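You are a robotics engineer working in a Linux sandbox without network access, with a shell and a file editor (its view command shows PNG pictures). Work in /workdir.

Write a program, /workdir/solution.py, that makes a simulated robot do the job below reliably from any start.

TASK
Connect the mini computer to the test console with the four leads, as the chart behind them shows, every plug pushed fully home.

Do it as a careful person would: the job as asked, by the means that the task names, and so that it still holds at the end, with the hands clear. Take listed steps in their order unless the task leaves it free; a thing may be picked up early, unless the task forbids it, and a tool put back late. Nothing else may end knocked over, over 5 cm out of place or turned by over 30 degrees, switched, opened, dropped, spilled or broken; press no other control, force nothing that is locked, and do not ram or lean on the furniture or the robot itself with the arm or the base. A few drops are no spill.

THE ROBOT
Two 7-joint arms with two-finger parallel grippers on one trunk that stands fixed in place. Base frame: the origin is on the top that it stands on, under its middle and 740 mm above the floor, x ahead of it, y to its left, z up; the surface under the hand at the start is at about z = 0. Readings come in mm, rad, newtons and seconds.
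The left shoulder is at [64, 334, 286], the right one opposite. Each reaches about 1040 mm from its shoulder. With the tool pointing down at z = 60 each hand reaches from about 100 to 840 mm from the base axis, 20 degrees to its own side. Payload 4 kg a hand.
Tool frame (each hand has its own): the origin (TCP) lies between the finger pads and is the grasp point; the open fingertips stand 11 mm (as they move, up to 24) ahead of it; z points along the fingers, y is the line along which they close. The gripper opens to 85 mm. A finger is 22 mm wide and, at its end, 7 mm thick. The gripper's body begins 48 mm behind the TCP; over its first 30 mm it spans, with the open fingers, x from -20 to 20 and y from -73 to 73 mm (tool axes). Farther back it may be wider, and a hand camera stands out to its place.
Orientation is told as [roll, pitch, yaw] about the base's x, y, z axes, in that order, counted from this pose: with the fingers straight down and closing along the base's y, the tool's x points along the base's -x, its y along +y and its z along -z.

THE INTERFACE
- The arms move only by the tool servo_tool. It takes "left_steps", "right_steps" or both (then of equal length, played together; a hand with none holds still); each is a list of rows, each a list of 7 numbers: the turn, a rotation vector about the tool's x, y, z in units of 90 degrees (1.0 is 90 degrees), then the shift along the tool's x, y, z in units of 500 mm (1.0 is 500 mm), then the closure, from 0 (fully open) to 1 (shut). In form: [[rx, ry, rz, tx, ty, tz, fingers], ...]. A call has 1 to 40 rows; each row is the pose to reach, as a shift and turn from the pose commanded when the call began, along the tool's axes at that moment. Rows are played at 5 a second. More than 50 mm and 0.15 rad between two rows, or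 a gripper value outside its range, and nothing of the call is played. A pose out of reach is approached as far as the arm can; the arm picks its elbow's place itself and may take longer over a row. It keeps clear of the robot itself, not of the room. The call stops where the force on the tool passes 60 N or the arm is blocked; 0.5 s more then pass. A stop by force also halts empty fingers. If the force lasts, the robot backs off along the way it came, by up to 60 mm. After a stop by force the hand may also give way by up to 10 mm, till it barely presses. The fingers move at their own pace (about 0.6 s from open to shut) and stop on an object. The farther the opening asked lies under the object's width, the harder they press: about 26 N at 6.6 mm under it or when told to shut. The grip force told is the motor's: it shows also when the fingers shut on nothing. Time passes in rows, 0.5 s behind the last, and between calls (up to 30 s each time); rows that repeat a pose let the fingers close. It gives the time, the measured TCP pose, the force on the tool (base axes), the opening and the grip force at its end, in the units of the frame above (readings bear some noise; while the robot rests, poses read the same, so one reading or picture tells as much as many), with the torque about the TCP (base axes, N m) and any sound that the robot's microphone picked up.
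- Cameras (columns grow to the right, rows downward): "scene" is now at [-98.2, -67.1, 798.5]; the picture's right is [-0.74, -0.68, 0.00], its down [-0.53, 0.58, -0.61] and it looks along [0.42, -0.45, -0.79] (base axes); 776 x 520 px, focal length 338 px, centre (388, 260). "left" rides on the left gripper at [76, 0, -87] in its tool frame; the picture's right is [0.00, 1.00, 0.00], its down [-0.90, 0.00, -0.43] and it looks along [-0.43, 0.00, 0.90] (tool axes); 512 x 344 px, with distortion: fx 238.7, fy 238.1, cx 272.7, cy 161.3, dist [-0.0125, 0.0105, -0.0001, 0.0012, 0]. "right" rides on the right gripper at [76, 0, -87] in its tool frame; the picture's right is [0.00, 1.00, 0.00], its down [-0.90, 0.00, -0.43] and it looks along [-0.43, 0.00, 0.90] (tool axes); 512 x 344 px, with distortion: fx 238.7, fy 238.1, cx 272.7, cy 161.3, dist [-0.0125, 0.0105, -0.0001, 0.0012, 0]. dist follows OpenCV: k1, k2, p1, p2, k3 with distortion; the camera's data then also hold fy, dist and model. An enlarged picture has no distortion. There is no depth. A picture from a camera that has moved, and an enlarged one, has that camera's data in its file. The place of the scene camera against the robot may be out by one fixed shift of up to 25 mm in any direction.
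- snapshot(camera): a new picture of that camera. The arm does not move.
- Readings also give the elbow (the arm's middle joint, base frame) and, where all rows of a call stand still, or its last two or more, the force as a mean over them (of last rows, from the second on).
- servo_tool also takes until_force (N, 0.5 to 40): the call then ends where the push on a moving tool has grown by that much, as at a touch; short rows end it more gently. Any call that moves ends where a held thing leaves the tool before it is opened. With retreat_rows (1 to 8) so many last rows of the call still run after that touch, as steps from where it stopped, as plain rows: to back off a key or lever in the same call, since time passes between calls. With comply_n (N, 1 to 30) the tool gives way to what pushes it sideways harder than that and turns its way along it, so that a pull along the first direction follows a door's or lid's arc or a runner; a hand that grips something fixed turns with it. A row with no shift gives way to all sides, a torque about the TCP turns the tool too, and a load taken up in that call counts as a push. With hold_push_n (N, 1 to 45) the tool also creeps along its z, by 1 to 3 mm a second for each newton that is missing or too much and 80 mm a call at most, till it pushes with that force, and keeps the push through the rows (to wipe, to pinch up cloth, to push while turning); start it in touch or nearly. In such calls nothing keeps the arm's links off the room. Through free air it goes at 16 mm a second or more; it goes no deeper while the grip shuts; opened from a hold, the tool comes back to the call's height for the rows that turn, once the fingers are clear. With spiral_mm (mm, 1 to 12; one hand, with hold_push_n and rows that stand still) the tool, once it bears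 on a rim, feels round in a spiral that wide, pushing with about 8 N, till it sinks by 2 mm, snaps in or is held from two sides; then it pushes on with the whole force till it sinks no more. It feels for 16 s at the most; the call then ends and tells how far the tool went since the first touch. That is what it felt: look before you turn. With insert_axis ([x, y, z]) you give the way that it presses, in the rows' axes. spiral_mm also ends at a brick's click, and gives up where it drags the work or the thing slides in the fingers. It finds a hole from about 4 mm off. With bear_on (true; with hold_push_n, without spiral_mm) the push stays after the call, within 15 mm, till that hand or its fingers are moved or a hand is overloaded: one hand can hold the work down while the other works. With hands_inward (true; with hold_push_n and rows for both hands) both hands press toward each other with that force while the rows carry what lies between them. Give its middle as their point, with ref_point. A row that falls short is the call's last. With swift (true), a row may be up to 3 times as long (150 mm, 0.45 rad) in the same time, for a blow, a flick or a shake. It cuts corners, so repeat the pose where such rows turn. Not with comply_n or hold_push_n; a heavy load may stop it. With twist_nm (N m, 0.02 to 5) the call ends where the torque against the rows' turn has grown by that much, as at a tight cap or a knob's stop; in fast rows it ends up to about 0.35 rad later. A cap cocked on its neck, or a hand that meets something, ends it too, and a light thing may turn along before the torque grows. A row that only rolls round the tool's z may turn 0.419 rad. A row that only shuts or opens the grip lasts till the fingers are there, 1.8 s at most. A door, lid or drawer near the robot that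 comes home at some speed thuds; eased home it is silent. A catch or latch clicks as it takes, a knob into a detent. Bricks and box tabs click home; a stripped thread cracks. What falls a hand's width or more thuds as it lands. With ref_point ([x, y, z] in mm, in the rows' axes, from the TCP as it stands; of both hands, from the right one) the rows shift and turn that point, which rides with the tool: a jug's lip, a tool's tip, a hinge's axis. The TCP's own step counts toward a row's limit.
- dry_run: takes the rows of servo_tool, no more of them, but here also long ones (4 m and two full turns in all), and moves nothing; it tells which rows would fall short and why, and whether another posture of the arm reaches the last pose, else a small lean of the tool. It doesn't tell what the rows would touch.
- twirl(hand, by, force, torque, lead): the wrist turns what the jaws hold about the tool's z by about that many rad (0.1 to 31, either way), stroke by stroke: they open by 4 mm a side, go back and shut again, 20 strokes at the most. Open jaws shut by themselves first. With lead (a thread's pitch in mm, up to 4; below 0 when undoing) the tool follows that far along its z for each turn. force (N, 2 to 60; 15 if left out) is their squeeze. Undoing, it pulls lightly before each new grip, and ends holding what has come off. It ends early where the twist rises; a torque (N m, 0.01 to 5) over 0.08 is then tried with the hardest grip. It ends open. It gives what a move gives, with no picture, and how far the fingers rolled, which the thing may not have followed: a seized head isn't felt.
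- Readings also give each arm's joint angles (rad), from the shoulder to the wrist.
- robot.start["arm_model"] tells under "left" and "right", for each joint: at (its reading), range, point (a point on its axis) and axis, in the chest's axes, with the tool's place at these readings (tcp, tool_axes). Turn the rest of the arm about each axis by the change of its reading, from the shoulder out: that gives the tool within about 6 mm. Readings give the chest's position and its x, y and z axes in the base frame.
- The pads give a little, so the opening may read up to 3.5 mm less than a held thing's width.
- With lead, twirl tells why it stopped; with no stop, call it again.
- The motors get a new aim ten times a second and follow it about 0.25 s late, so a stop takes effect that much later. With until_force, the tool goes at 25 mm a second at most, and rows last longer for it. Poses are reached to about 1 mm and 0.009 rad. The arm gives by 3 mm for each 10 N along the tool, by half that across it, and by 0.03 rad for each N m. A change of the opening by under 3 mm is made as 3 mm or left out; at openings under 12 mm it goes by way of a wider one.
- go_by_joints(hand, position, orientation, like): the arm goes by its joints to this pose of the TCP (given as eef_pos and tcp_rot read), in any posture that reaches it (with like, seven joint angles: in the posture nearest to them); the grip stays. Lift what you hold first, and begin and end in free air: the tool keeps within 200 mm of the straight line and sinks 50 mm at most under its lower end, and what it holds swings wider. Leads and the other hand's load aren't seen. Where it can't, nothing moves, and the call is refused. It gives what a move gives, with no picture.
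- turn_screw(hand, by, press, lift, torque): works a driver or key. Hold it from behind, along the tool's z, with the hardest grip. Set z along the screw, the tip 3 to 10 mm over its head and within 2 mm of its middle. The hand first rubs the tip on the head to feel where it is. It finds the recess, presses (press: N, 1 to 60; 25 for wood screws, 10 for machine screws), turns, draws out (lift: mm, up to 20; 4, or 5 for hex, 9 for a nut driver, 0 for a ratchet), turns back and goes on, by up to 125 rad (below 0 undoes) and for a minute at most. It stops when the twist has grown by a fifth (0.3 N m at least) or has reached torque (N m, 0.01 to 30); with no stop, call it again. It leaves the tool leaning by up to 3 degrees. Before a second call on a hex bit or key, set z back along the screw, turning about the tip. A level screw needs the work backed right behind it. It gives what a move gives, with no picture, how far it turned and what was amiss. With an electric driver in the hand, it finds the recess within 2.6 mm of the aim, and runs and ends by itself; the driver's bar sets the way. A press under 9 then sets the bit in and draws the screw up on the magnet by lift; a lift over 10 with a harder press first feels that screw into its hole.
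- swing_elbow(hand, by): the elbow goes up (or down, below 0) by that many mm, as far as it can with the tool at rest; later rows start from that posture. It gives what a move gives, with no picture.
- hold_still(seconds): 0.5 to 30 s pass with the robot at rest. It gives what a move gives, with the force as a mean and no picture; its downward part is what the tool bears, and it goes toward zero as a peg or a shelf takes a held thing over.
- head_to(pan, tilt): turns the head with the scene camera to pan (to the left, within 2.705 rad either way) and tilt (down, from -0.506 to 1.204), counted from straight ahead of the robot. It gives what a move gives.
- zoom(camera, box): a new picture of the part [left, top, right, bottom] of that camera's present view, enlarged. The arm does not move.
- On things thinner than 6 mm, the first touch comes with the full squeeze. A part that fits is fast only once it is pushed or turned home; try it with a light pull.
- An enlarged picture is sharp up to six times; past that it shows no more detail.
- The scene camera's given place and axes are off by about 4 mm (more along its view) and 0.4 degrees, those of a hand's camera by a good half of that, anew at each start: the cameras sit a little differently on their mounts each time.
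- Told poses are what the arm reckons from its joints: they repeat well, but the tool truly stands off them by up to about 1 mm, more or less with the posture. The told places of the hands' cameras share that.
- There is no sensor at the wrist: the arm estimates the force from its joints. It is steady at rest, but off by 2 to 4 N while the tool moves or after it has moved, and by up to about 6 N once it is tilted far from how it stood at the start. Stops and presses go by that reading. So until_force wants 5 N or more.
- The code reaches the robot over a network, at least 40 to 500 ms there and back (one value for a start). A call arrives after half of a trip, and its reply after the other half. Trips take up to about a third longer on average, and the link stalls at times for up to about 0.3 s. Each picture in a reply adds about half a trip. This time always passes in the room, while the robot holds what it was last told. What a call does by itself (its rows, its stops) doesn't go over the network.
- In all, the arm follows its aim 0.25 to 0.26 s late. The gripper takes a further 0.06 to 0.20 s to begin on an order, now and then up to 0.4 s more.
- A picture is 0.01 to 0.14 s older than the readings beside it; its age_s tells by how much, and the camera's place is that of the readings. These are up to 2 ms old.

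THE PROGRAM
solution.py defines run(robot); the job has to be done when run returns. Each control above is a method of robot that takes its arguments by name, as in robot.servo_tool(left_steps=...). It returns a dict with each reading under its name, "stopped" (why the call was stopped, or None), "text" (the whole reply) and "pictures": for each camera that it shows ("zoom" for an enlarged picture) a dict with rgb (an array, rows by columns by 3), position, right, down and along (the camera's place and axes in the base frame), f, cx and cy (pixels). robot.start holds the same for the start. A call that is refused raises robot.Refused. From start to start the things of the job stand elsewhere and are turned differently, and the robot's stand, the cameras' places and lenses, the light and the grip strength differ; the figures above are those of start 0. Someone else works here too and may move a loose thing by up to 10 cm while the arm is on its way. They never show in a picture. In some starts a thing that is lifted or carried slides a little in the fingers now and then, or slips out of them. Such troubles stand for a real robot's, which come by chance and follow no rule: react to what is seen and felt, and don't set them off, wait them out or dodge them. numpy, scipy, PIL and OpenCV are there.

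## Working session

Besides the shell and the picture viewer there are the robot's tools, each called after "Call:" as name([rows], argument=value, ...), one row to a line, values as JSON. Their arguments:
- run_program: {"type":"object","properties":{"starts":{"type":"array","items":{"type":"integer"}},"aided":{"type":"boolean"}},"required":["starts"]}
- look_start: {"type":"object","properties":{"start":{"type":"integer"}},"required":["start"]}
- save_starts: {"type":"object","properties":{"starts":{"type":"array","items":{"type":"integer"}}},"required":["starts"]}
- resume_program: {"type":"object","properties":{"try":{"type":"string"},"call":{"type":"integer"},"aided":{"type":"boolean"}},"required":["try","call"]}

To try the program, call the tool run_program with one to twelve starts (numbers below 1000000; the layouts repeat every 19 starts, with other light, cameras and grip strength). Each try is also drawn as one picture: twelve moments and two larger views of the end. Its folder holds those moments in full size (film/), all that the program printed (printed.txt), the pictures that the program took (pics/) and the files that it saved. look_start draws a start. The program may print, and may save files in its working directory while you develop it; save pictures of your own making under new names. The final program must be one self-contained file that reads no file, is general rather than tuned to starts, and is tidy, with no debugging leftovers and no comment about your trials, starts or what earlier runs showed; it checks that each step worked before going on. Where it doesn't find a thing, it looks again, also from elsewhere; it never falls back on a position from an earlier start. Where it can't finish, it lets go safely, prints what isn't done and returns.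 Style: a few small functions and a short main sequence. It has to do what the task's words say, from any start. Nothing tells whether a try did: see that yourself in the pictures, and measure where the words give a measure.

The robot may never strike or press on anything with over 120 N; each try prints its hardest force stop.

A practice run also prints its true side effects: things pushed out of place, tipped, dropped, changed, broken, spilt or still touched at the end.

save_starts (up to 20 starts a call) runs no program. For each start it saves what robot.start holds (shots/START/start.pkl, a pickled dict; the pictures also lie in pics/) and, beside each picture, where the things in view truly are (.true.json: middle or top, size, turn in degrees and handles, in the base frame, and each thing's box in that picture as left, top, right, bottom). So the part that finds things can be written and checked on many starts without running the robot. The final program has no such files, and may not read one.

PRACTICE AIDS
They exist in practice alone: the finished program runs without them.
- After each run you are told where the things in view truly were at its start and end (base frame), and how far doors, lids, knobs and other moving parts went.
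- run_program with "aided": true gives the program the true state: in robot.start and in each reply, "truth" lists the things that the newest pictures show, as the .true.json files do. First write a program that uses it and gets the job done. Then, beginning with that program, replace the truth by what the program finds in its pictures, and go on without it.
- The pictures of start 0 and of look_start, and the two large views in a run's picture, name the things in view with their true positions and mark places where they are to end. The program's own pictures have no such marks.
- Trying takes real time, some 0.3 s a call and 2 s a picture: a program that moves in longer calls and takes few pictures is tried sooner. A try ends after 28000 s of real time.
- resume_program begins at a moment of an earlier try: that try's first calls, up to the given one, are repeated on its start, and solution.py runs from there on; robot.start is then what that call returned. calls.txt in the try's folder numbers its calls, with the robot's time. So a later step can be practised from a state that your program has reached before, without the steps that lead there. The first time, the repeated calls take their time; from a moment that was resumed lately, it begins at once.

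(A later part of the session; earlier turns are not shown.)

Call:
run_program(starts=[58,59,60,63,64,65,67])

```text
start 58: the program ran to its end; ended at 534 s after 270 calls; force stops 0; side effects: none; picture: runs/024_start58/film.png
truly, at the start (base frame, mm): black power lead middle [378.0, -514.0, 3.0]; black plug middle [250.0, -392.0, 6.0], turned 45.0 degrees; black plug middle [500.0, -642.0, 6.0], turned -135.0 degrees; red video lead middle [313.0, -596.0, 3.0]; red plug middle [187.0, -473.0, 6.0], turned 44.0 degrees; red plug middle [434.0, -725.0, 6.0], turned -136.0 degrees; white usb lead middle [428.0, -468.0, 3.0]; white plug middle [314.0, -333.0, 5.0], turned 39.0 degrees; white plug middle [536.0, -608.0, 5.0], turned -141.0 degrees; blue network lead middle [352.0, -541.0, 3.0]; blue plug middle [225.0, -416.0, 6.0], turned 44.0 degrees; blue plug middle [474.0, -671.0, 6.0], turned -136.0 degrees; teal staff t-shirt middle [421.0, -51.0, 56.0], its own corners (two of the hem, then the upper outer ends) [[339.0, -96.0, 6.0], [386.0, -75.0, 5.0], [394.0, -162.0, 19.0], [407.0, -134.0, 5.0]], the middle of its top edge [445.0, -23.0, 100.0], 10% lying open; white washing tub middle [421.0, -50.0, 40.0], turned -45.0 degrees; mini computer middle [448.0, -314.0, 30.0], turned -45.0 degrees
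truly, at the end (base frame, mm): black power lead middle [362.0, -450.0, 24.0]; black plug middle [347.0, -316.0, 36.0], turned -45.0 degrees; black plug middle [496.0, -466.0, 36.0], turned -46.0 degrees; red video lead middle [386.0, -475.0, 28.0]; red plug middle [371.0, -341.0, 36.0], turned -45.0 degrees; red plug middle [521.0, -491.0, 36.0], turned -46.0 degrees; white usb lead middle [436.0, -524.0, 20.0]; white plug middle [421.0, -391.0, 36.0], turned -44.0 degrees; white plug middle [570.0, -540.0, 36.0], turned -47.0 degrees; blue network lead middle [428.0, -533.0, 21.0]; blue plug middle [447.0, -414.0, 36.0], turned -45.0 degrees; blue plug middle [547.0, -514.0, 36.0], turned -45.0 degrees; teal staff t-shirt middle [421.0, -51.0, 56.0], its own corners (two of the hem, then the upper outer ends) [[339.0, -96.0, 6.0], [386.0, -75.0, 5.0], [394.0, -162.0, 19.0], [407.0, -134.0, 5.0]], the middle of its top edge [445.0, -23.0, 100.0], 10% lying open; white washing tub middle [421.0, -50.0, 40.0], turned -45.0 degrees; test console middle [599.0, -463.0, 56.0], turned -45.0 degrees; mini computer middle [449.0, -313.0, 30.0], turned -45.0 degrees
All four leads are plugged in.
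calls 270 sim 531.3 cpu 28 blocked 1 regrips 1 rakes 0 tows 0 unwinds 0

start 59: the program ran to its end; ended at 21 s after 18 calls; force stops 0; side effects: none; picture: runs/024_start59/film.png
truly, at the start (base frame, mm): black power lead middle [403.0, -490.0, 3.0]; black plug middle [264.0, -381.0, 6.0], turned 51.0 degrees; black plug middle [537.0, -605.0, 6.0], turned -129.0 degrees; red video lead middle [315.0, -609.0, 3.0]; red plug middle [187.0, -488.0, 6.0], turned 45.0 degrees; red plug middle [438.0, -736.0, 6.0], turned -135.0 degrees; white usb lead middle [443.0, -461.0, 3.0]; white plug middle [313.0, -341.0, 5.0], turned 46.0 degrees; white plug middle [567.0, -586.0, 5.0], turned -134.0 degrees; blue network lead middle [346.0, -564.0, 3.0]; blue plug middle [229.0, -429.0, 6.0], turned 40.0 degrees; blue plug middle [458.0, -703.0, 6.0], turned -140.0 degrees; teal staff t-shirt middle [421.0, -51.0, 56.0], its own corners (two of the hem, then the upper outer ends) [[339.0, -96.0, 6.0], [386.0, -75.0, 5.0], [394.0, -162.0, 19.0], [407.0, -134.0, 5.0]], the middle of its top edge [445.0, -23.0, 100.0], 10% lying open; white washing tub middle [421.0, -50.0, 40.0], turned -45.0 degrees; mini computer middle [448.0, -314.0, 30.0], turned -45.0 degrees
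truly, at the end (base frame, mm): black power lead middle [403.0, -490.0, 3.0]; black plug middle [264.0, -381.0, 6.0], turned 51.0 degrees; red video lead middle [315.0, -609.0, 3.0]; white usb lead middle [443.0, -461.0, 3.0]; white plug middle [313.0, -341.0, 5.0], turned 46.0 degrees; white plug middle [567.0, -586.0, 5.0], turned -134.0 degrees; blue network lead middle [346.0, -564.0, 3.0]; blue plug middle [229.0, -429.0, 6.0], turned 40.0 degrees; mini computer middle [448.0, -314.0, 30.0], turned -45.0 degrees; teal staff t-shirt middle [421.0, -51.0, 56.0], its own corners (two of the hem, then the upper outer ends) [[339.0, -96.0, 6.0], [386.0, -75.0, 5.0], [394.0, -162.0, 19.0], [407.0, -134.0, 5.0]], the middle of its top edge [445.0, -23.0, 100.0], 10% lying open; white washing tub middle [421.0, -50.0, 40.0], turned -45.0 degrees; test console middle [598.0, -464.0, 56.0], turned -45.0 degrees
Stopped: the computer is not where it was
Not done: the white lead is not plugged into the console.
Not done: the white lead is not plugged into the computer.
Not done: the black lead is not plugged into the console.
Not done: the black lead is not plugged into the computer.
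Not done: the blue lead is not plugged into the console.
Not done: the blue lead is not plugged into the computer.
Not done: the red lead is not plugged into the console.
Not done: the red lead is not plugged into the computer.
calls 18 sim 21.1 cpu 3 blocked 0 regrips 0 rakes 0 tows 0 unwinds 0

start 60: the program ran to its end; ended at 476 s after 276 calls; force stops 0; side effects: none; picture: runs/024_start60/film.png
truly, at the start (base frame, mm): black power lead middle [343.0, -478.0, 3.0]; black plug middle [218.0, -353.0, 6.0], turned 44.0 degrees; black plug middle [462.0, -608.0, 6.0], turned -136.0 degrees; red video lead middle [270.0, -568.0, 3.0]; red plug middle [398.0, -690.0, 6.0], turned -132.0 degrees; white usb lead middle [387.0, -457.0, 3.0]; white plug middle [256.0, -339.0, 5.0], turned 47.0 degrees; white plug middle [513.0, -581.0, 5.0], turned -133.0 degrees; blue network lead middle [297.0, -523.0, 3.0]; blue plug middle [417.0, -655.0, 6.0], turned -137.0 degrees; test console middle [563.0, -429.0, 56.0], turned -45.0 degrees; mini computer middle [413.0, -279.0, 30.0], turned -45.0 degrees; teal staff t-shirt middle [385.0, -16.0, 56.0], its own corners (two of the hem, then the upper outer ends) [[304.0, -60.0, 6.0], [351.0, -39.0, 5.0], [359.0, -127.0, 19.0], [372.0, -99.0, 5.0]], the middle of its top edge [410.0, 13.0, 100.0], 10% lying open; white washing tub middle [385.0, -15.0, 40.0], turned -45.0 degrees
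truly, at the end (base frame, mm): black power lead middle [327.0, -414.0, 23.0]; black plug middle [312.0, -281.0, 36.0], turned -45.0 degrees; black plug middle [462.0, -431.0, 36.0], turned -46.0 degrees; red video lead middle [351.0, -440.0, 28.0]; red plug middle [336.0, -306.0, 37.0], turned -45.0 degrees; red plug middle [486.0, -456.0, 36.0], turned -45.0 degrees; white usb lead middle [402.0, -488.0, 20.0]; white plug middle [386.0, -355.0, 36.0], turned -45.0 degrees; white plug middle [535.0, -505.0, 36.0], turned -46.0 degrees; blue network lead middle [393.0, -497.0, 21.0]; blue plug middle [412.0, -379.0, 36.0], turned -45.0 degrees; blue plug middle [512.0, -479.0, 36.0], turned -45.0 degrees; teal staff t-shirt middle [385.0, -16.0, 56.0], its own corners (two of the hem, then the upper outer ends) [[304.0, -60.0, 6.0], [351.0, -39.0, 5.0], [359.0, -127.0, 19.0], [372.0, -99.0, 5.0]], the middle of its top edge [410.0, 13.0, 100.0], 10% lying open; white washing tub middle [385.0, -15.0, 40.0], turned -45.0 degrees; test console middle [564.0, -428.0, 56.0], turned -45.0 degrees; mini computer middle [414.0, -278.0, 30.0], turned -45.0 degrees
All four leads are plugged in.
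calls 276 sim 475.5 cpu 30 blocked 1 regrips 2 rakes 0 tows 0 unwinds 0

start 63: the program ran to its end; ended at 453 s after 262 calls; force stops 0; side effects: none; picture: runs/024_start63/film.png
truly, at the start (base frame, mm): black power lead middle [300.0, -536.0, 3.0]; black plug middle [166.0, -422.0, 6.0], turned 48.0 degrees; black plug middle [431.0, -656.0, 6.0], turned -132.0 degrees; red video lead middle [242.0, -603.0, 3.0]; red plug middle [120.0, -476.0, 6.0], turned 43.0 degrees; red plug middle [359.0, -736.0, 6.0], turned -137.0 degrees; white usb lead middle [347.0, -475.0, 3.0]; white plug middle [212.0, -361.0, 5.0], turned 49.0 degrees; white plug middle [477.0, -594.0, 5.0], turned -131.0 degrees; blue network lead middle [276.0, -578.0, 3.0]; blue plug middle [146.0, -455.0, 6.0], turned 45.0 degrees; blue plug middle [401.0, -705.0, 6.0], turned -134.0 degrees; teal staff t-shirt middle [350.0, -51.0, 56.0], its own corners (two of the hem, then the upper outer ends) [[269.0, -96.0, 6.0], [316.0, -75.0, 5.0], [323.0, -162.0, 19.0], [337.0, -134.0, 5.0]], the middle of its top edge [374.0, -23.0, 100.0], 10% lying open; white washing tub middle [350.0, -50.0, 40.0], turned -45.0 degrees; mini computer middle [378.0, -314.0, 30.0], turned -45.0 degrees
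truly, at the end (base frame, mm): black power lead middle [291.0, -449.0, 24.0]; black plug middle [276.0, -316.0, 36.0], turned -45.0 degrees; black plug middle [426.0, -466.0, 36.0], turned -46.0 degrees; red video lead middle [315.0, -475.0, 28.0]; red plug middle [301.0, -341.0, 36.0], turned -45.0 degrees; red plug middle [450.0, -491.0, 36.0], turned -46.0 degrees; white usb lead middle [366.0, -524.0, 20.0]; white plug middle [350.0, -391.0, 36.0], turned -45.0 degrees; white plug middle [500.0, -541.0, 36.0], turned -46.0 degrees; blue network lead middle [357.0, -533.0, 21.0]; blue plug middle [376.0, -414.0, 36.0], turned -45.0 degrees; blue plug middle [477.0, -514.0, 36.0], turned -46.0 degrees; teal staff t-shirt middle [350.0, -51.0, 56.0], its own corners (two of the hem, then the upper outer ends) [[269.0, -96.0, 6.0], [316.0, -75.0, 5.0], [323.0, -162.0, 19.0], [337.0, -134.0, 5.0]], the middle of its top edge [374.0, -23.0, 100.0], 10% lying open; white washing tub middle [350.0, -50.0, 40.0], turned -45.0 degrees; test console middle [528.0, -463.0, 56.0], turned -45.0 degrees; mini computer middle [378.0, -313.0, 30.0], turned -45.0 degrees
All four leads are plugged in.
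calls 262 sim 452.3 cpu 29 blocked 0 regrips 1 rakes 0 tows 0 unwinds 2

start 64: the program ran to its end; ended at 509 s after 283 calls; force stops 0; side effects: none; picture: runs/024_start64/film.png
truly, at the start (base frame, mm): black power lead middle [319.0, -529.0, 3.0]; black plug middle [189.0, -410.0, 6.0], turned 46.0 degrees; black plug middle [444.0, -655.0, 6.0], turned -134.0 degrees; red video lead middle [250.0, -597.0, 3.0]; red plug middle [119.0, -479.0, 6.0], turned 47.0 degrees; red plug middle [377.0, -720.0, 6.0], turned -133.0 degrees; white usb lead middle [358.0, -468.0, 3.0]; white plug middle [239.0, -337.0, 5.0], turned 41.0 degrees; white plug middle [471.0, -603.0, 5.0], turned -139.0 degrees; blue network lead middle [270.0, -548.0, 3.0]; blue plug middle [144.0, -421.0, 6.0], turned 44.0 degrees; blue plug middle [390.0, -680.0, 6.0], turned -136.0 degrees; teal staff t-shirt middle [350.0, -51.0, 56.0], its own corners (two of the hem, then the upper outer ends) [[269.0, -96.0, 6.0], [316.0, -75.0, 5.0], [323.0, -162.0, 19.0], [337.0, -134.0, 5.0]], the middle of its top edge [374.0, -23.0, 100.0], 10% lying open; white washing tub middle [350.0, -50.0, 40.0], turned -45.0 degrees; mini computer middle [378.0, -314.0, 30.0], turned -45.0 degrees
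truly, at the end (base frame, mm): black power lead middle [289.0, -449.0, 23.0]; black plug middle [276.0, -316.0, 36.0], turned -45.0 degrees; black plug middle [424.0, -465.0, 36.0], turned -48.0 degrees; red video lead middle [312.0, -475.0, 28.0]; red plug middle [301.0, -341.0, 36.0], turned -45.0 degrees; red plug middle [448.0, -491.0, 36.0], turned -48.0 degrees; white usb lead middle [361.0, -524.0, 20.0]; white plug middle [350.0, -391.0, 36.0], turned -45.0 degrees; white plug middle [494.0, -543.0, 36.0], turned -49.0 degrees; blue network lead middle [354.0, -532.0, 21.0]; blue plug middle [377.0, -414.0, 36.0], turned -45.0 degrees; blue plug middle [473.0, -516.0, 36.0], turned -47.0 degrees; teal staff t-shirt middle [350.0, -51.0, 56.0], its own corners (two of the hem, then the upper outer ends) [[269.0, -96.0, 6.0], [316.0, -75.0, 5.0], [323.0, -162.0, 19.0], [337.0, -134.0, 5.0]], the middle of its top edge [374.0, -23.0, 100.0], 10% lying open; white washing tub middle [350.0, -50.0, 40.0], turned -45.0 degrees; mini computer middle [378.0, -313.0, 30.0], turned -45.0 degrees; test console middle [526.0, -467.0, 56.0], turned -48.0 degrees
All four leads are plugged in.
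calls 283 sim 508.1 cpu 31 blocked 0 regrips 1 rakes 1 tows 0 unwinds 0

start 65: the program ran to its end; ended at 651 s after 349 calls; force stops 0; side effects: none; picture: runs/024_start65/film.png
truly, at the start (base frame, mm): black power lead middle [284.0, -540.0, 3.0]; black plug middle [148.0, -427.0, 6.0], turned 49.0 degrees; black plug middle [416.0, -658.0, 6.0], turned -131.0 degrees; red video lead middle [244.0, -614.0, 3.0]; red plug middle [110.0, -500.0, 6.0], turned 49.0 degrees; red plug middle [374.0, -734.0, 6.0], turned -131.0 degrees; white usb lead middle [354.0, -459.0, 3.0]; white plug middle [218.0, -347.0, 5.0], turned 49.0 degrees; white plug middle [485.0, -577.0, 5.0], turned -131.0 degrees; blue network lead middle [264.0, -569.0, 3.0]; blue plug middle [128.0, -452.0, 6.0], turned 48.0 degrees; blue plug middle [394.0, -691.0, 6.0], turned -132.0 degrees; teal staff t-shirt middle [350.0, -51.0, 56.0], its own corners (two of the hem, then the upper outer ends) [[269.0, -96.0, 6.0], [316.0, -75.0, 5.0], [323.0, -162.0, 19.0], [337.0, -134.0, 5.0]], the middle of its top edge [374.0, -23.0, 100.0], 10% lying open; white washing tub middle [350.0, -50.0, 40.0], turned -45.0 degrees; mini computer middle [378.0, -314.0, 30.0], turned -45.0 degrees
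truly, at the end (base frame, mm): black power lead middle [290.0, -450.0, 22.0]; black plug middle [277.0, -317.0, 36.0], turned -44.0 degrees; black plug middle [424.0, -464.0, 36.0], turned -46.0 degrees; red video lead middle [314.0, -475.0, 27.0]; red plug middle [302.0, -342.0, 36.0], turned -45.0 degrees; red plug middle [449.0, -489.0, 36.0], turned -46.0 degrees; white usb lead middle [365.0, -524.0, 19.0]; white plug middle [351.0, -392.0, 36.0], turned -45.0 degrees; white plug middle [498.0, -539.0, 36.0], turned -45.0 degrees; blue network lead middle [357.0, -533.0, 20.0]; blue plug middle [377.0, -415.0, 36.0], turned -45.0 degrees; blue plug middle [475.0, -513.0, 36.0], turned -45.0 degrees; teal staff t-shirt middle [350.0, -51.0, 56.0], its own corners (two of the hem, then the upper outer ends) [[269.0, -96.0, 6.0], [316.0, -75.0, 5.0], [323.0, -162.0, 19.0], [337.0, -134.0, 5.0]], the middle of its top edge [374.0, -23.0, 100.0], 10% lying open; white washing tub middle [350.0, -50.0, 40.0], turned -45.0 degrees; mini computer middle [379.0, -314.0, 30.0], turned -45.0 degrees; test console middle [526.0, -462.0, 56.0], turned -45.0 degrees
All four leads are plugged in.
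calls 349 sim 649.8 cpu 41 blocked 1 regrips 2 rakes 3 tows 1 unwinds 1

start 67: the program ran to its end; ended at 520 s after 270 calls; force stops 0; side effects: none; picture: runs/024_start67/film.png
truly, at the start (base frame, mm): black power lead middle [381.0, -507.0, 3.0]; black plug middle [251.0, -387.0, 6.0], turned 46.0 degrees; black plug middle [506.0, -632.0, 6.0], turned -134.0 degrees; red video lead middle [292.0, -606.0, 3.0]; red plug middle [412.0, -735.0, 6.0], turned -136.0 degrees; white usb lead middle [413.0, -477.0, 3.0]; white plug middle [279.0, -362.0, 5.0], turned 48.0 degrees; white plug middle [541.0, -597.0, 5.0], turned -132.0 degrees; blue network lead middle [348.0, -555.0, 3.0]; blue plug middle [217.0, -433.0, 6.0], turned 46.0 degrees; blue plug middle [474.0, -681.0, 6.0], turned -134.0 degrees; teal staff t-shirt middle [421.0, -51.0, 56.0], its own corners (two of the hem, then the upper outer ends) [[339.0, -96.0, 6.0], [386.0, -75.0, 5.0], [394.0, -162.0, 19.0], [407.0, -134.0, 5.0]], the middle of its top edge [445.0, -23.0, 100.0], 10% lying open; white washing tub middle [421.0, -50.0, 40.0], turned -45.0 degrees; test console middle [598.0, -464.0, 56.0], turned -45.0 degrees; mini computer middle [448.0, -314.0, 30.0], turned -45.0 degrees
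truly, at the end (base frame, mm): black power lead middle [361.0, -448.0, 23.0]; black plug middle [345.0, -315.0, 36.0], turned -44.0 degrees; black plug middle [496.0, -466.0, 36.0], turned -46.0 degrees; red video lead middle [386.0, -474.0, 28.0]; red plug middle [370.0, -340.0, 36.0], turned -45.0 degrees; red plug middle [521.0, -491.0, 36.0], turned -45.0 degrees; white usb lead middle [437.0, -523.0, 20.0]; white plug middle [419.0, -389.0, 36.0], turned -45.0 degrees; white plug middle [571.0, -541.0, 36.0], turned -45.0 degrees; blue network lead middle [427.0, -531.0, 21.0]; blue plug middle [445.0, -412.0, 36.0], turned -45.0 degrees; blue plug middle [547.0, -514.0, 36.0], turned -45.0 degrees; teal staff t-shirt middle [421.0, -51.0, 56.0], its own corners (two of the hem, then the upper outer ends) [[339.0, -96.0, 6.0], [386.0, -75.0, 5.0], [394.0, -162.0, 19.0], [407.0, -134.0, 5.0]], the middle of its top edge [445.0, -23.0, 100.0], 10% lying open; white washing tub middle [421.0, -50.0, 40.0], turned -45.0 degrees; test console middle [599.0, -463.0, 56.0], turned -45.0 degrees; mini computer middle [447.0, -311.0, 30.0], turned -45.0 degrees
All four leads are plugged in.
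calls 270 sim 517.8 cpu 29 blocked 1 regrips 1 rakes 0 tows 0 unwinds 0
```

```bash
cd /workdir && wc -l dev/src.py && cat dev/src.py | sed -n 1,420p
```

```text
962 dev/src.py
"""Connects the mini computer to the test console with four leads, as the chart behind them shows.

The right arm does the work, guided by its hand camera. Lengths are in mm, angles in degrees and
forces in newtons, in the base frame. The pose of a box or a plug is [x, y, z, yaw], where yaw is
the way in which a plug goes in.
"""
from collections import Counter
from contextlib import suppress
from itertools import islice, product

import cv2
import numpy as np
from scipy.optimize import minimize
from scipy.spatial.transform import Rotation

UP = np.array([0.0, 0.0, 1.0])
DOWN = np.diag([-1.0, 1.0, -1.0])

# Each plug's body is 28 long: its width and height, the length of its nose, and its socket's size.
PLUGS = {'white': (16, 9, 9), 'black': (11, 11, 10), 'blue': (14, 12, 13), 'red': (20, 11, 9)}
HOLES = {'white': (13.3, 5.7), 'black': (6.7, 6.7), 'blue': (13.0, 9.2), 'red': (15.3, 5.7)}
# Each box has five sockets over a row of vents: the plugs that fit them, from left to right.
SOCKETS = {'computer': ('black', 'red', 'white', 'white', 'blue'),
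           'console': ('black', 'red', 'blue', 'white', 'white')}
SOCKET_PITCH, SOCKET_HEIGHT = 35, 36
# The housings and the space round the console's buttons, as two corners (out of the face, right, up).
SOLIDS = {'computer': [((-130, -94, 0), (0, 94, 60))],
          'console': [((-130, -94, 0), (0, 94, 112)), ((0, 37, 73), (10, 82, 90))]}

# The wrist lies behind the tool and has to stay within a shell round the shoulder.
SHOULDER, WRIST, NEAREST, FARTHEST = np.array([60.0, -330.0, 286.0]), 309.5, 248, 730
FINGER = 24
OPEN = 85
LEANS = sorted(range(-20, 39, 2), key=lambda lean: abs(lean - 14.5))
LEAD, CABLE = 350, 4
TRIES = 12


class Trouble(Exception):
    """A step did not work."""


# ---------------------------------------------------------------- geometry

def level(yaw):
    """Level axes: ahead, left, up."""
    return Rotation.from_euler('z', yaw, degrees=True).as_matrix()


def tool(yaw, lean=0.0, roll=0.0):
    """Tool axes with the fingers down and the camera behind them, leaning back and to the right."""
    return Rotation.from_euler('yxz', [-lean, roll, yaw], degrees=True).as_matrix() @ DOWN


def heading(way):
    return np.degrees(np.arctan2(way[1], way[0]))


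def wrap(angle):
    return (angle + 180) % 360 - 180


def at(pose, out=0.0, right=0.0, up=0.0):
    """The point so far back from a pose, to its right and above it."""
    return pose[:3] + level(pose[3]) @ (-out, -right, up)


def local(pose, points):
    """The inverse of at()."""
    return (points - pose[:3]) @ level(pose[3]) * (-1, -1, 1)


def shifted(pose, out=0.0, right=0.0, up=0.0, turn=0.0):
    return np.r_[at(pose, out, right, up), pose[3] + turn]


def blend(start, end, share):
    """The tool pose so far along the way from one to another."""
    turn = Rotation.from_matrix(start[1].T @ end[1]).as_rotvec()
    return start[0] + share * (end[0] - start[0]), start[1] @ Rotation.from_rotvec(share * turn).as_matrix()


def between(start, end, step):
    """Tool poses after start up to end, close enough together to be rows."""
    turn = Rotation.from_matrix(start[1].T @ end[1]).magnitude()
    count = int(max(np.linalg.norm(end[0] - start[0]) / step, turn / 0.13)) + 1
    return [blend(start, end, k / count) for k in range(1, count + 1)]


def gripper_points(opening):
    """Points on the outside of the fingers, their links, the housing and the camera (tool axes)."""
    z, half = np.arange(FINGER, -80, -4), opening / 2
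    x = np.interp(-z, (10, 15), (11, 20))
    y = np.minimum(75, half + np.interp(-z, (-24, -19, -13, 0, 15, 34, 62), (7.5, 13, 15, 19, 29, 34, 66 - half)))
    finger = np.vstack([np.c_[i * x, across, z] for i in (-1, 1) for across in np.linspace(half, y, 3)])
    ring = np.c_[np.cos(np.arange(16) * np.pi / 8), np.sin(np.arange(16) * np.pi / 8), np.zeros(16)]
    housing = [43 * ring - depth * UP for depth in range(66, 170, 12)]
    camera = [32 * ring[:, order] + (76, 0, -87) for order in ((0, 1, 2), (0, 2, 1), (2, 0, 1))]
    return np.vstack([finger, finger * (1, -1, 1), *housing, *camera])


def polish(score, start, steps):
    """The best score near start, and where it is."""
    simplex = np.vstack([np.zeros(len(steps)), np.diag(steps)])
    best = minimize(lambda change: -score(start + change), simplex[0], method='Nelder-Mead',
                    options={'initial_simplex': simplex, 'xatol': 0.02, 'fatol': 1e-4})
    return -best.fun, start + best.x


# ---------------------------------------------------------------- pictures

class Picture:
    def __init__(self, rgb, eye, axes, f, cx, cy):
        self.rgb, self.eye, self.f = rgb.astype(np.float32), eye, f
        self.grey = cv2.GaussianBlur(self.rgb.mean(2), (0, 0), 0.6)
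        self.matrix = np.array([[f, 0, cx - 0.5], [0, f, cy - 0.5], [0, 0, 1]]) @ axes.T

    def pixels(self, points):
        rays = (points - self.eye) @ self.matrix.T
        return rays[..., :2] / rays[..., 2:]

    def outline(self, points):
        """The filled outline of a convex body."""
        hull = cv2.convexHull(np.rint(16 * self.pixels(points)).astype(np.int32))
        return cv2.fillConvexPoly(np.zeros(self.grey.shape, np.uint8), hull, 255, cv2.LINE_AA, 4)

    def span(self, length, near):
        """So many mm near a point, as an odd number of pixels."""
        return int(length * self.f / np.linalg.norm(near - self.eye)) | 1

    def flatten(self, image, corner, across, down, size):
        """An image of this picture, redrawn on a plane."""
        warp = self.matrix @ np.column_stack([across, down, corner - self.eye])
        return cv2.warpPerspective(image, warp, size, flags=cv2.INTER_LINEAR | cv2.WARP_INVERSE_MAP)

    def plan(self, image, pose, size, scale=1):
        """An image from above: columns run to the right of the pose and rows out of it."""
        ahead, left, _ = level(pose[3]).T
        return self.flatten(image, pose[:3], -left / scale, -ahead / scale, size)

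    def front(self, image, pose, margin=0):
        """The lowest 60 mm of a box's face, square on, at two pixels a mm."""
        corner, size = at(pose, 0, -90 - margin, 60 + margin), (360 + 4 * margin, 112 + 4 * margin)
        return self.flatten(image, corner, -level(pose[3])[:, 1] / 2, -UP / 2, size)

    def ink(self, near):
        """Small dark marks: lettering, vents and holes."""
        paper = cv2.morphologyEx(self.grey, cv2.MORPH_CLOSE, np.ones((self.span(13, near),) * 2, np.uint8))
        return (paper - self.grey) / (paper + 25)

    def colours(self, near, shade=0.0):
        """How much each pixel looks like each lead, judged against the wood; white may be dimmed by shade."""
        rgb = cv2.GaussianBlur(self.rgb, (0, 0), 0.7) + 3
        r, g, b = rgb.transpose(2, 0, 1)
        wood = rgb[(r > 1.28 * b) & (r < 2.2 * b) & (r < 1.5 * g) & (g > 70)]
        balance = np.median(wood, 0) / (1.14, 1, 0.765) if len(wood) > 2000 else np.full(3, 190)
        r, g, b = channels = np.log(rgb / balance).astype(np.float32).transpose(2, 0, 1)
        least, most = channels.min(0), channels.max(0)
        coarse = np.uint8(np.clip(least[::4, ::4] * 80 + 190, 0, 255))
        around = cv2.resize(cv2.medianBlur(coarse, min(self.span(18, near), 101)), least.shape[::-1])
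        contrast = least - (around - 190.0) / 80
        return {'wood': ramp(r - b, 0.2, 0.3), 'red': ramp(r - g, 0.3, 0.55), 'blue': ramp(b - r, 0.35, 0.8),
                'black': ramp(most, -0.25, -0.55) * ramp(r - b, 0.42, 0.27) * ramp(b - r, 0.5, 0.3)
                * ramp(r - g, 0.4, 0.25) * ramp(contrast, -0.1, -0.3),
                'white': ramp(contrast, 0.12, 0.27) * ramp(most - least, 0.26, 0.14) * ramp(least + shade, -0.25, 0)}


def ramp(values, zero, one):
    return np.clip((values - zero) / (one - zero), 0, 1).astype(np.float32)


def likeness(a, b):
    a, b = a - a.mean(), b - b.mean()
    return float((a * b).sum() / np.sqrt((a * a).sum() * (b * b).sum() + 1e-9))


def word(grey):
    """The dark lettering in a crop, stretched to one size."""
    ink = np.clip(np.percentile(grey, 85) - grey, 0, None)
    rows, columns = np.nonzero(ink >= 0.45 * ink.max())
    crop = ink[rows.min():rows.max() + 1, columns.min():columns.max() + 1]
    return cv2.GaussianBlur(cv2.resize(crop, (80, 20), interpolation=cv2.INTER_AREA), (0, 0), 1)


# ---------------------------------------------------------------- the boxes

def drawn_face(name):
    """The vents and socket holes of a box, as Picture.front would show them."""
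    large = np.zeros((1120, 3600), np.uint8)
    holes = [(SOCKET_PITCH * (k - 2), SOCKET_HEIGHT, *HOLES[kind]) for k, kind in enumerate(SOCKETS[name])]
    for x, z, width, height in holes + [(x, 14.2, 2.2, 11) for x in range(-80, 81, 5)]:
        shape = ((20 * (x + 90) + 4.5, 20 * (60 - z) + 4.5), (20 * width, 20 * height), 0)
        if width == height:
            cv2.ellipse(large, shape, 255, -1)
        else:
            cv2.fillConvexPoly(large, np.rint(cv2.boxPoints(shape)).astype(np.int32), 255)
    small = cv2.resize(large, (360, 112), interpolation=cv2.INTER_AREA)
    return cv2.GaussianBlur(small / np.float32(255), (0, 0), 0.8)


def fit_face(picture, pose, pattern):
    """How well, and at which pose within about a centimetre, a face shows in a picture."""
    ink, guesses = picture.ink(pose[:3]), []
    for out, turn in product((-6, -3, 0, 3, 6), (-2, 0, 2)):
        guess = shifted(pose, out, turn=turn)
        _, score, _, (x, y) = cv2.minMaxLoc(
            cv2.matchTemplate(picture.front(ink, guess, 12), pattern, cv2.TM_CCOEFF_NORMED))
        guesses.append((score, shifted(guess, 0, x / 2 - 12, 12 - y / 2)))
    start = max(guesses, key=lambda guess: guess[0])[1]
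    return polish(lambda guess: likeness(picture.front(ink, guess), pattern), start, [0.7] * 4)


def vent_rows(picture, around):
    """The poses of the two likeliest rows of vents within about 12 cm of a pose."""
    ink, rows = picture.ink(around[:3]), []
    comb = np.tile(np.cos(np.arange(-165, 166) * np.pi / 5), (5, 1)).astype(np.float32)
    for turn in np.arange(-30, 31, 1.5):
        corner = shifted(shifted(around, turn=turn), -130, -220, 14 - around[2])
        scores = cv2.matchTemplate(picture.plan(ink, corner, (880, 520), 2), comb, cv2.TM_CCORR)
        for first, half in ((0, scores[:, :275]), (275, scores[:, 275:])):
            _, score, _, (x, y) = cv2.minMaxLoc(half)
            rows.append((score, shifted(corner, (y + 2) / 2, (first + x + 165) / 2, -14)))
    rows = [pose for _, pose in sorted(rows, key=lambda row: -row[0])]
    return rows[:1] + [pose for pose in rows if np.linalg.norm(pose[:2] - rows[0][:2]) > 100][:1]


class Box:
    """One of the two boxes; its pose is that of the middle of its face, down on the table."""

    def __init__(self, name):
        self.name, self.pose, self.pattern = name, None, drawn_face(name)
        self.labels, self.wanted, self.home, self.backed = [], {}, set(), None

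    def seat(self, colour):
        """The pose of a lead's plug when it is home."""
        return shifted(self.pose, 14, SOCKET_PITCH * (self.wanted[colour] - 2), SOCKET_HEIGHT - self.pose[2])

    def distance(self, points):
        """How near these points come to the box, its buttons or the plugs in it."""
        plugs = [(SOCKET_PITCH * (self.wanted[c] - 2), PLUGS[c][0] / 2) for c in self.home]
        solids = SOLIDS[self.name] + [((0, x - half, 0), (40, x + half, 42)) for x, half in plugs]
        low, high = np.array(solids).transpose(1, 0, 2)[:, :, None]
        inside = local(self.pose, points)
        return np.linalg.norm(inside - np.clip(inside, low, high), axis=2).min()

    def least_score(self):
        """How well the face has to show, with the plugs that hide parts of it."""
        return 0.45 - 0.045 * len(self.home)

    def follow(self, picture):
        """Measures the box anew near its last pose; False if it isn't there."""
        score, pose = fit_face(picture, self.pose, self.pattern)
        found = score > self.least_score() and abs(pose[2] - self.pose[2]) < 6
        self.pose = pose if found else self.pose
        return found

    def check_plugs(self, picture):
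        """Strikes off the plugs whose sockets show bare again."""
        face = picture.front(picture.ink(self.pose[:3]), self.pose)
        for colour in sorted(self.home):
            socket = np.s_[32:68, 10 + 70 * self.wanted[colour]:70 + 70 * self.wanted[colour]]
            if likeness(face[socket], self.pattern[socket]) > 0.8:
                print(f'The {colour} lead has come out of the {self.name}.')
                self.home.remove(colour)

    def learn(self, picture):
        """Keeps the look of the bare face, and the lettering over each socket."""
        self.pattern = picture.front(picture.ink(self.pose[:3]), self.pose)
        face = picture.front(picture.grey, self.pose)
        self.labels = [word(face[8:30, 6 + 70 * k:75 + 70 * k]) for k in range(5)]


def middle(boxes):
    """The pose midway between the two faces."""
    return np.mean([box.pose for box in boxes], 0) * (1, 1, 0, 1)


# ---------------------------------------------------------------- the chart

def chart_views(picture):
    """Square-on views of what may be the chart's two dark panels and the lines that join them."""
    for share in (0.68, 0.6, 0.76):
        dark = np.uint8(picture.grey < share * np.percentile(picture.grey, 95))
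        for contour in cv2.findContours(dark, cv2.RETR_LIST, cv2.CHAIN_APPROX_SIMPLE)[0]:
            if cv2.contourArea(contour, True) < -12000 and contour.min() > 0:
                points = contour[:, 0].astype(np.float32)
                corners = points[(points @ np.array([[1, -1, 1, -1], [1, 1, -1, -1]])).argmax(0)]
                square = np.float32([(0, 0), (600, 0), (0, 400), (600, 400)])
                yield cv2.warpPerspective(picture.rgb, cv2.getPerspectiveTransform(corners, square), (600, 400))


def read_view(view, boxes):
    """For each box the socket of each lead, and how well the names matched."""
    lines = {y: np.log(view[y - 3:y + 4, 215:385].mean((0, 1)) + 1) for y in (100, 183, 267, 351)}
    wanted, scores = [{} for _ in boxes], []
    for colour, look in (('red', (1, -1, 0)), ('blue', (-1, 0, 1)), ('black', (-1, -1, -1)), ('white', (1, 1, 1))):
        y = max(lines, key=lambda row: lines[row] @ look)
        del lines[y]
        for box, sockets, x in zip(boxes, wanted, (22, 412)):
            name = word(view[y - 23:y + 23, x:x + 166].mean(2))
            score, sockets[colour] = max((likeness(name, box.labels[k]), k)
                                         for k, kind in enumerate(SOCKETS[box.name]) if kind == colour)
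            scores.append(score)
    return np.mean(scores), wanted


# ---------------------------------------------------------------- the plugs

def stamp(turn, *patches):
    """A filter for the view from above, made of weighted patches on both sides of an axis."""
    out, right = np.mgrid[-36:37, -36:37]
    back, side, _ = local(np.array([0, 0, 0, turn]), np.dstack([-out, -right, 0 * out])).transpose(2, 0, 1)
    parts = [(weight, (first < back) & (back < last) & (inner <= abs(side)) & (abs(side) < outer))
             for weight, first, last, inner, outer in patches]
    return sum(weight * part / part.sum() for weight, part in parts).astype(np.float32)


def plug_stamp(colour, turn):
    """A body with a cable behind it and bare table elsewhere."""
    half = PLUGS[colour][0] / 2 + 1
    return stamp(turn, (0.8, -14, 14, 0, half), (0.2, 16, 32, 0, 3),
                 (-0.6, -16, 28, half + 1, half + 6), (-0.4, -34, -18, 0, half + 3))


def rim(x, width, height, first=0, last=360):
    """Points round a plug at some place along it: a circle, or else a rounded rectangle."""
    angles = np.radians(np.arange(first, last + 1, 10))
    ring = np.c_[np.cos(angles), np.sin(angles)]
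    ring /= np.linalg.norm(ring, 2 if width == height else 10, axis=1, keepdims=True)
    return np.c_[np.full(len(ring), x), ring * (width, height) / 2]


def plug_outline(picture, colour, pose):
    """Where a plug's body with its neck, and where its nose would show in a picture."""
    width, height, nose = PLUGS[colour]

    def solid(*ends):
        return picture.outline(np.vstack([rim(*end) for end in ends]) @ level(pose[3]).T + pose[:3])

    plug = np.maximum(solid((-14, width, height), (14, width, height)), solid((-14, 8, 8), (-24, 6, 6)))
    tip = cv2.subtract(solid((14, *HOLES[colour]), (14 + nose, *HOLES[colour])), plug)
    return plug / np.float32(255), tip / np.float32(255)


def fit_plug(picture, colour, pose):
    """How well, and at which pose near the given one, a plug's outline shows in a picture."""
    seen = 2 * picture.colours(pose[:3], shade=0.2)[colour] - 1
    size = plug_outline(picture, colour, pose)[0].sum() + 1

    def score(change):
        plug, nose = plug_outline(picture, colour, shifted(pose, change[0], change[1], 0, change[2]))
        return float((plug * seen).sum() + (colour == 'white') * (nose * seen.clip(0)).sum()) / size

    best, (out, right, turn) = polish(score, np.zeros(3), [3, 3, 8])
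    return best, shifted(pose, out, right, 0, turn)


class Table:
    """The leads on the table in front of the boxes, seen from above at one pixel a mm."""

    def __init__(self, pictures, boxes):
        self.boxes, self.pictures, self.middle = boxes, pictures, middle(boxes)
        self.corner = shifted(self.middle, -20, -320, 6)
        halves = [(picture, picture.colours(self.middle[:3]), shifted(self.corner, 0, 320 * k))
                  for k, picture in enumerate(pictures)]
        self.seen = {colour: np.hstack([picture.plan(maps[colour], corner, (320, 360))
                                        for picture, maps, corner in halves]) for colour in halves[0][1]}
        wood = self.seen.pop('wood')
        right, front = (np.flatnonzero(wood.mean(axis) > 0.25).max(initial=60) for axis in (0, 1))
        self.inside = np.zeros(wood.shape, bool)
        self.inside[60:front - 35, :right - 25] = True
        for seen in self.seen.values():
            seen[:, right - 2:] = 0
        self.plugs = {colour: self.find(colour) for colour in PLUGS}
        self.taken = {colour: self.footprint(colour) for colour in PLUGS}

    def find(self, colour):
        """The poses of a lead's loose plugs, from left to right."""
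        turns = range(0, 360, 8)
        scores = np.stack([cv2.filter2D(self.seen[colour], -1, plug_stamp(colour, turn)) for turn in turns])
        best, poses = scores.max(0), []
        for _ in range(8):
            _, score, _, (x, y) = cv2.minMaxLoc(best)
            if score < 0.45 or len(poses) == sum(colour not in box.home for box in self.boxes):
                break
            pose = shifted(self.corner, y, x, PLUGS[colour][1] / 2 - 6, turns[scores[:, y, x].argmax()])
            cv2.circle(best, (x, y), 30, 0, -1)
            if min(box.distance(pose[None, :3]) for box in self.boxes) > 6:
                poses.append(fit_plug(self.pictures[x >= 320], colour, pose)[1])
        return sorted(poses, key=lambda pose: local(self.middle, pose[:3])[1])

    def plug_for(self, colour, box):
        """The pose of the loose plug that is to go into this box, or None."""
        poses, side = self.plugs[colour], self.side(box)
        if len(poses) == 1 and not any(colour in other.home for other in self.boxes):
            poses = [pose for pose in poses if side * local(self.middle, pose[:3])[1] > 0]
        return poses[-1 if side > 0 else 0] if poses else None

    def side(self, box):
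        return np.sign(local(self.middle, box.pose[:3])[1])

    def other_end(self, colour, box):
        """Where the end of a lead is that belongs in the other box."""
        other = next(other for other in self.boxes if other is not box)
        pose = None if colour in other.home else self.plug_for(colour, other)
        return (other.seat(colour) if pose is None else pose)[:3]

    def cable(self, colour):
        """Poses along the bare stretches of a lead's cable, well within the table."""
        turns = np.arange(-90, 90, 12)
        scores = np.stack([cv2.filter2D(self.seen[colour], -1, stamp(turn, (1, -14, 14, 0, 2), (-1.5, -14, 14, 5, 10)))
                           for turn in turns])
        best = scores.max(0)
        ridge = (best > 0.5) & (best == cv2.dilate(best, np.ones((5, 5), np.uint8))) & self.inside
        poses = [shifted(self.corner, y, x, -3.5, turns[scores[:, y, x].argmax()]) for y, x in np.argwhere(ridge)]
        return [pose for pose in poses if all(np.linalg.norm(pose[:2] - plug[:2]) > 42 for plug in self.plugs[colour])]

    def covered(self, colour, pose, outs, rights):
        """How many square mm of other leads lie in a patch beside a pose."""
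        points = np.array([(-out, -right, 0) for out in outs for right in rights]) @ level(pose[3]).T
```

```bash
cd /workdir && ls runs | tail -12; cat runs/024_start59/log.txt | head -80; cat dev/dbg.py
```

```text
021_start66
021_start69
021_start71
022_start61
023_start61
024_start58
024_start59
024_start60
024_start63
024_start64
024_start65
024_start67
[0 0s] > find_boxes  
[1 2s]    . 8 [ 595.  -225.6  341.5] [ 5.7  0.1 45. ] F [-0.6 -0.1 -0.9] op 85.3 0.1 q [-27   1  30  -6 -75] 
[3 2s] < fit_face (0.66,[505.1  31.9   9.5  45.2])  [498.8  38.1   0.   48. ] 
[3 2s] < fit_face (0.58,[610.7  27.6  14.8  45.1])  [614.8  38.6   0.   45. ] 
[3 2s] < fit_face (0.74,[752.5  31.7  10.5  45.1])  [756.   39.8   0.   42. ] 
[3 2s] < fit_face (0.48,[614.7  38.5   2.4  45.4])  [625.   39.1   0.   46.5] 
[3 2s] < fit_face (0.66,[505.2  31.8   9.7  45.1])  [498.8  38.1   0.   48. ] 
[3 2s] < fit_face (0.59,[610.3  32.6   9.   45.2])  [614.8  38.6   0.   45. ] 
[3 2s] < fit_face (0.78,[752.6  32.   10.1  45. ])  [756.   39.8   0.   42. ] 
[3 2s] < fit_face (0.50,[614.6  38.6   2.2  45.3])  [625.   39.1   0.   46.5] 
[4 5s]    . 3 [ 629.2 -203.1  342. ] [ 6.2 -0.2 45. ] F [-1.3 -1.7  1.7] op 85.3 0.0 q [-26   6  29  -9 -77] 
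[6 5s] < fit_face (0.58,[509.8  31.9   9.4  45.1])  [518.   38.1   0.   48.1] 
[6 5s] < fit_face (0.56,[644.2  39.3   1.   45.3])  [633.8  39.5   0.   45.1] 
[6 5s] < fit_face (0.51,[613.8  37.9   2.3  45.5])  [624.1  39.1   0.   46.6] 
[6 5s] < fit_face (0.74,[752.3  31.4  10.8  45.1])  [754.7  38.6   0.   42.1] 
[6 5s] < fit_face (0.58,[509.9  31.5   9.8  45. ])  [518.   38.1   0.   48.1] 
[6 5s] < fit_face (0.55,[644.2  39.3   0.8  45.3])  [633.8  39.5   0.   45.1] 
[6 5s] < fit_face (0.53,[613.8  38.    2.2  45.4])  [624.1  39.1   0.   46.6] 
[6 5s] < fit_face (0.77,[752.3  31.7  10.4  45. ])  [754.7  38.6   0.   42.1] 
[6 5s] > calibrate  console
[7 9s]    . 8 [753.2  -2.1 208.2] [11.9  0.1 45.1] F [-1.6  0.4  2. ] op 85.3 0.2 q [-17  30  21 -24 -88] 
[8 9s] < fit_face (0.79,[752.3  30.1   9.9  45.1])  [752.3  31.7  10.4  45. ] 
[9 11s]    . 7 [720.5 -16.2 161.3] [30.   0.1 10.3] F [-0.1  1.3 -0.1] op 85.3 0.2 q [-26  22  14 -60 -80] 
[10 11s] < fit_face (0.77,[750.3  27.2   9.9  45.2])  [752.3  30.1   9.9  45.1] 
[11 14s]    . 7 [702.2 -39.4 145.3] [ 34.9 -25.1  45.2] F [2.  3.4 0.1] op 85.3 0.0 q [-72  30 -30 -81  -1] 
[12 14s] < fit_face (0.78,[748.7  27.1   9.3  45.1])  [750.3  27.2   9.9  45.2] 
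[13 16s]    . 7 [781.5 -18.2 159.8] [29.8  0.2 80.1] F [-2.8  0.5  2.5] op 85.3 0.0 q [-41  48  -2 -23 -52] 
[14 16s] < fit_face (0.77,[753.6  28.8   9.7  45. ])  [748.7  27.1   9.3  45.1] 
[15 18s]    . 7 [754.3  -3.3 113.4] [45.2  0.  45.1] F [-1.1  2.5 -1. ] op 85.3 0.0 q [-54  45  -8 -52 -47] 
[16 18s] < fit_face (0.79,[752.1  25.5   8.6  45.1])  [753.6  28.8   9.7  45. ] 
[17 21s]    . 8 [510.5 -42.2 161.3] [35.1  0.1 44.8] F [2.8 0.7 0.4] op 85.3 0.0 q [-58  13  -6 -51 -40] 
[18 21s] < fit_face (0.67,[503.7  30.3   1.7  45.3])  [509.8  31.9   9.4  45.1] 


# ======== debug wrapper
import functools, pickle, time as _time
np.set_printoptions(precision=1, suppress=True, linewidth=200)
_U = np.array([1, -1, 0]) / np.sqrt(2); _V = np.array([1, 1, 0]) / np.sqrt(2)
def _w(p):
    p = np.asarray(p, float)
    return np.r_[p[:3] @ _U, p[:3] @ _V, p[2:]]
_LOG = []; _N = [0, 0.0]; _PICS = []
def _log(*a): _LOG.append(f'[{_N[0]} {_N[1]:.0f}s] ' + ' '.join(str(x) for x in a))
def _s(x):
    if isinstance(x, Box): return x.name
    if isinstance(x, Grip): return f'Grip({x.colour},{x.lean:.0f},{x.gaps[0]}/{x.gaps[1]}{",cable" if x.width == 4 else ""})'
    if isinstance(x, np.ndarray) and x.shape == (4,): return str(_w(x))
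    if isinstance(x, tuple): return '(' + ','.join(_s(y) for y in x) + ')'
    if isinstance(x, float): return f'{x:.2f}'
    if isinstance(x, (str, int, bool)): return str(x)
    return ''
def _trace(name, before=True, after=False, owner=None):
    f = getattr(owner, name) if owner else globals()[name]
    @functools.wraps(f)
    def g(*a, **k):
        if before: _log('>', name, *[_s(x) for x in a])
        try: r = f(*a, **k)
        except Trouble as e: _log('! TROUBLE', name, e); raise
        if after: _log('<', name, _s(r), *([] if before else [_s(x) for x in a]))
        return r
    setattr(owner, name, g) if owner else globals().__setitem__(name, g)
for _n in ('find_boxes', 'calibrate', 'push_back', 'read_chart', 'take', 'lay_down', 'rake', 'plug_in', 'let_go', 'work_on', 'regrip', 'tow'): _trace(_n)
_trace('press', False, True, Hand)
for _n in ('fit_face', 'fit_plug', 'read_view'): _trace(_n, False, True)
_survey = survey
def survey(hand, boxes):
    t = _survey(hand, boxes)
    _log('SURVEY', 'mount', hand.mount[:3], {c: [str(_w(p) - np.r_[_w(t.middle)[:2], 0, 0]) for p in v] for c, v in t.plugs.items()})
    return t
_check_hold = check_hold
def check_hold(hand):
    if hand.holding.width > 5 and hand.aim[0][2] > 45: _shot(hand, 72)
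    _check_hold(hand)
_look = Hand.look
def _look2(self, target, width):
    p = _look(self, target, width)
    import inspect as _i
    q = object.__new__(Picture); q.__dict__ = dict(p.__dict__); q.rgb = p.rgb.astype(np.uint8); del q.grey
    _PICS.append(dict(n=_N[0], by=_i.stack()[1].function, pic=q.__dict__, target=target, tool=self.pose(), mount=self.mount.copy(), opening=self.state['right_opening'], holding=self.holding and dict(self.holding.__dict__),
                      boxes=[dict(name=b.name, pose=b.pose.copy(), home=set(b.home), wanted=dict(b.wanted), pattern=b.pattern, backed=b.backed) for b in self.boxes]))
    return p
Hand.look = _look2
class _Proxy:
    def __init__(s, r): s._r = r; s.start = r.start; s.Refused = r.Refused
    def __getattr__(s, n):
        def call(**k):
            r = getattr(s._r, n)(**k); _N[0] += 1
            if 'right_eef_pos' in r:
                _N[1] = r['time_s']; R = Rotation.from_euler('xyz', r['right_tcp_rot']).as_euler('yxz', degrees=True)
                extra = {a: str(b)[:60] for a, b in r.items() if not a.startswith(('left', 'right_', 'right joints', 'chest', 'head')) and a not in ('text', 'truth', 'pictures', 'time_s') and b}
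                _log('   .', len(k.get('right_steps', [])), _w(r['right_eef_pos']), R * (-1, 1, 1), 'F', _w(r['right_force']), 'op', r['right_opening'], r['right_gripper_force'], 'q', np.degrees(r['right_joint angles']).astype(int)[[0, 1, 2, 4, 6]], extra or '')
            return r
        return call
_run = run
def run(robot):
    t0 = _time.process_time()
    try: _run(_Proxy(robot))
    finally:
        print('calls', _N[0], 'sim', _N[1], 'cpu', round(_time.process_time() - t0), *[f'{k} {sum(v in l for l in _LOG)}' for k, v in dict(blocked='< press False', regrips='> regrip', rakes='> rake', tows='> tow', unwinds='. 0 ').items()])
        open('log.txt', 'w').write('\n'.join(_LOG) + '\n'); pickle.dump(_PICS, open('pics.pkl', 'wb'))
def _resumed(robot):
    robot = _Proxy(robot)
    robot.start = dict(robot.start, pictures=robot.snapshot(camera='right')['pictures'])
    hand = Hand(robot)
    hand.opening = 0 if robot.start['right_gripper_force'] > 10 else robot.start['right_opening']
    return robot, hand
def _restore(robot, run, n):
    robot, hand = _resumed(robot)
    p = [p for p in pickle.load(open(f'/workdir/runs/{run}/pics.pkl', 'rb')) if p['n'] <= n][-1]
    boxes = []
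    for b in p['boxes']:
        boxes.append(Box(b['name'])); boxes[-1].__dict__.update(b)
    hand.boxes, hand.mount = boxes, p['mount']
    if p['holding']:
        hand.holding = object.__new__(Grip); hand.holding.__dict__.update(p['holding'])
    return robot, hand, boxes
def _pose(u, v, z, yaw): return np.r_[u * _U + v * _V + z * UP, yaw]
def _shot(hand, width=110):
    place, axes = hand.pose()
    return hand.look(place + axes @ (-5, 0, 19), width)
def _save():
    open('log.txt', 'w').write('\n'.join(_LOG) + '\n'); pickle.dump(_PICS, open('pics.pkl', 'wb'))
```

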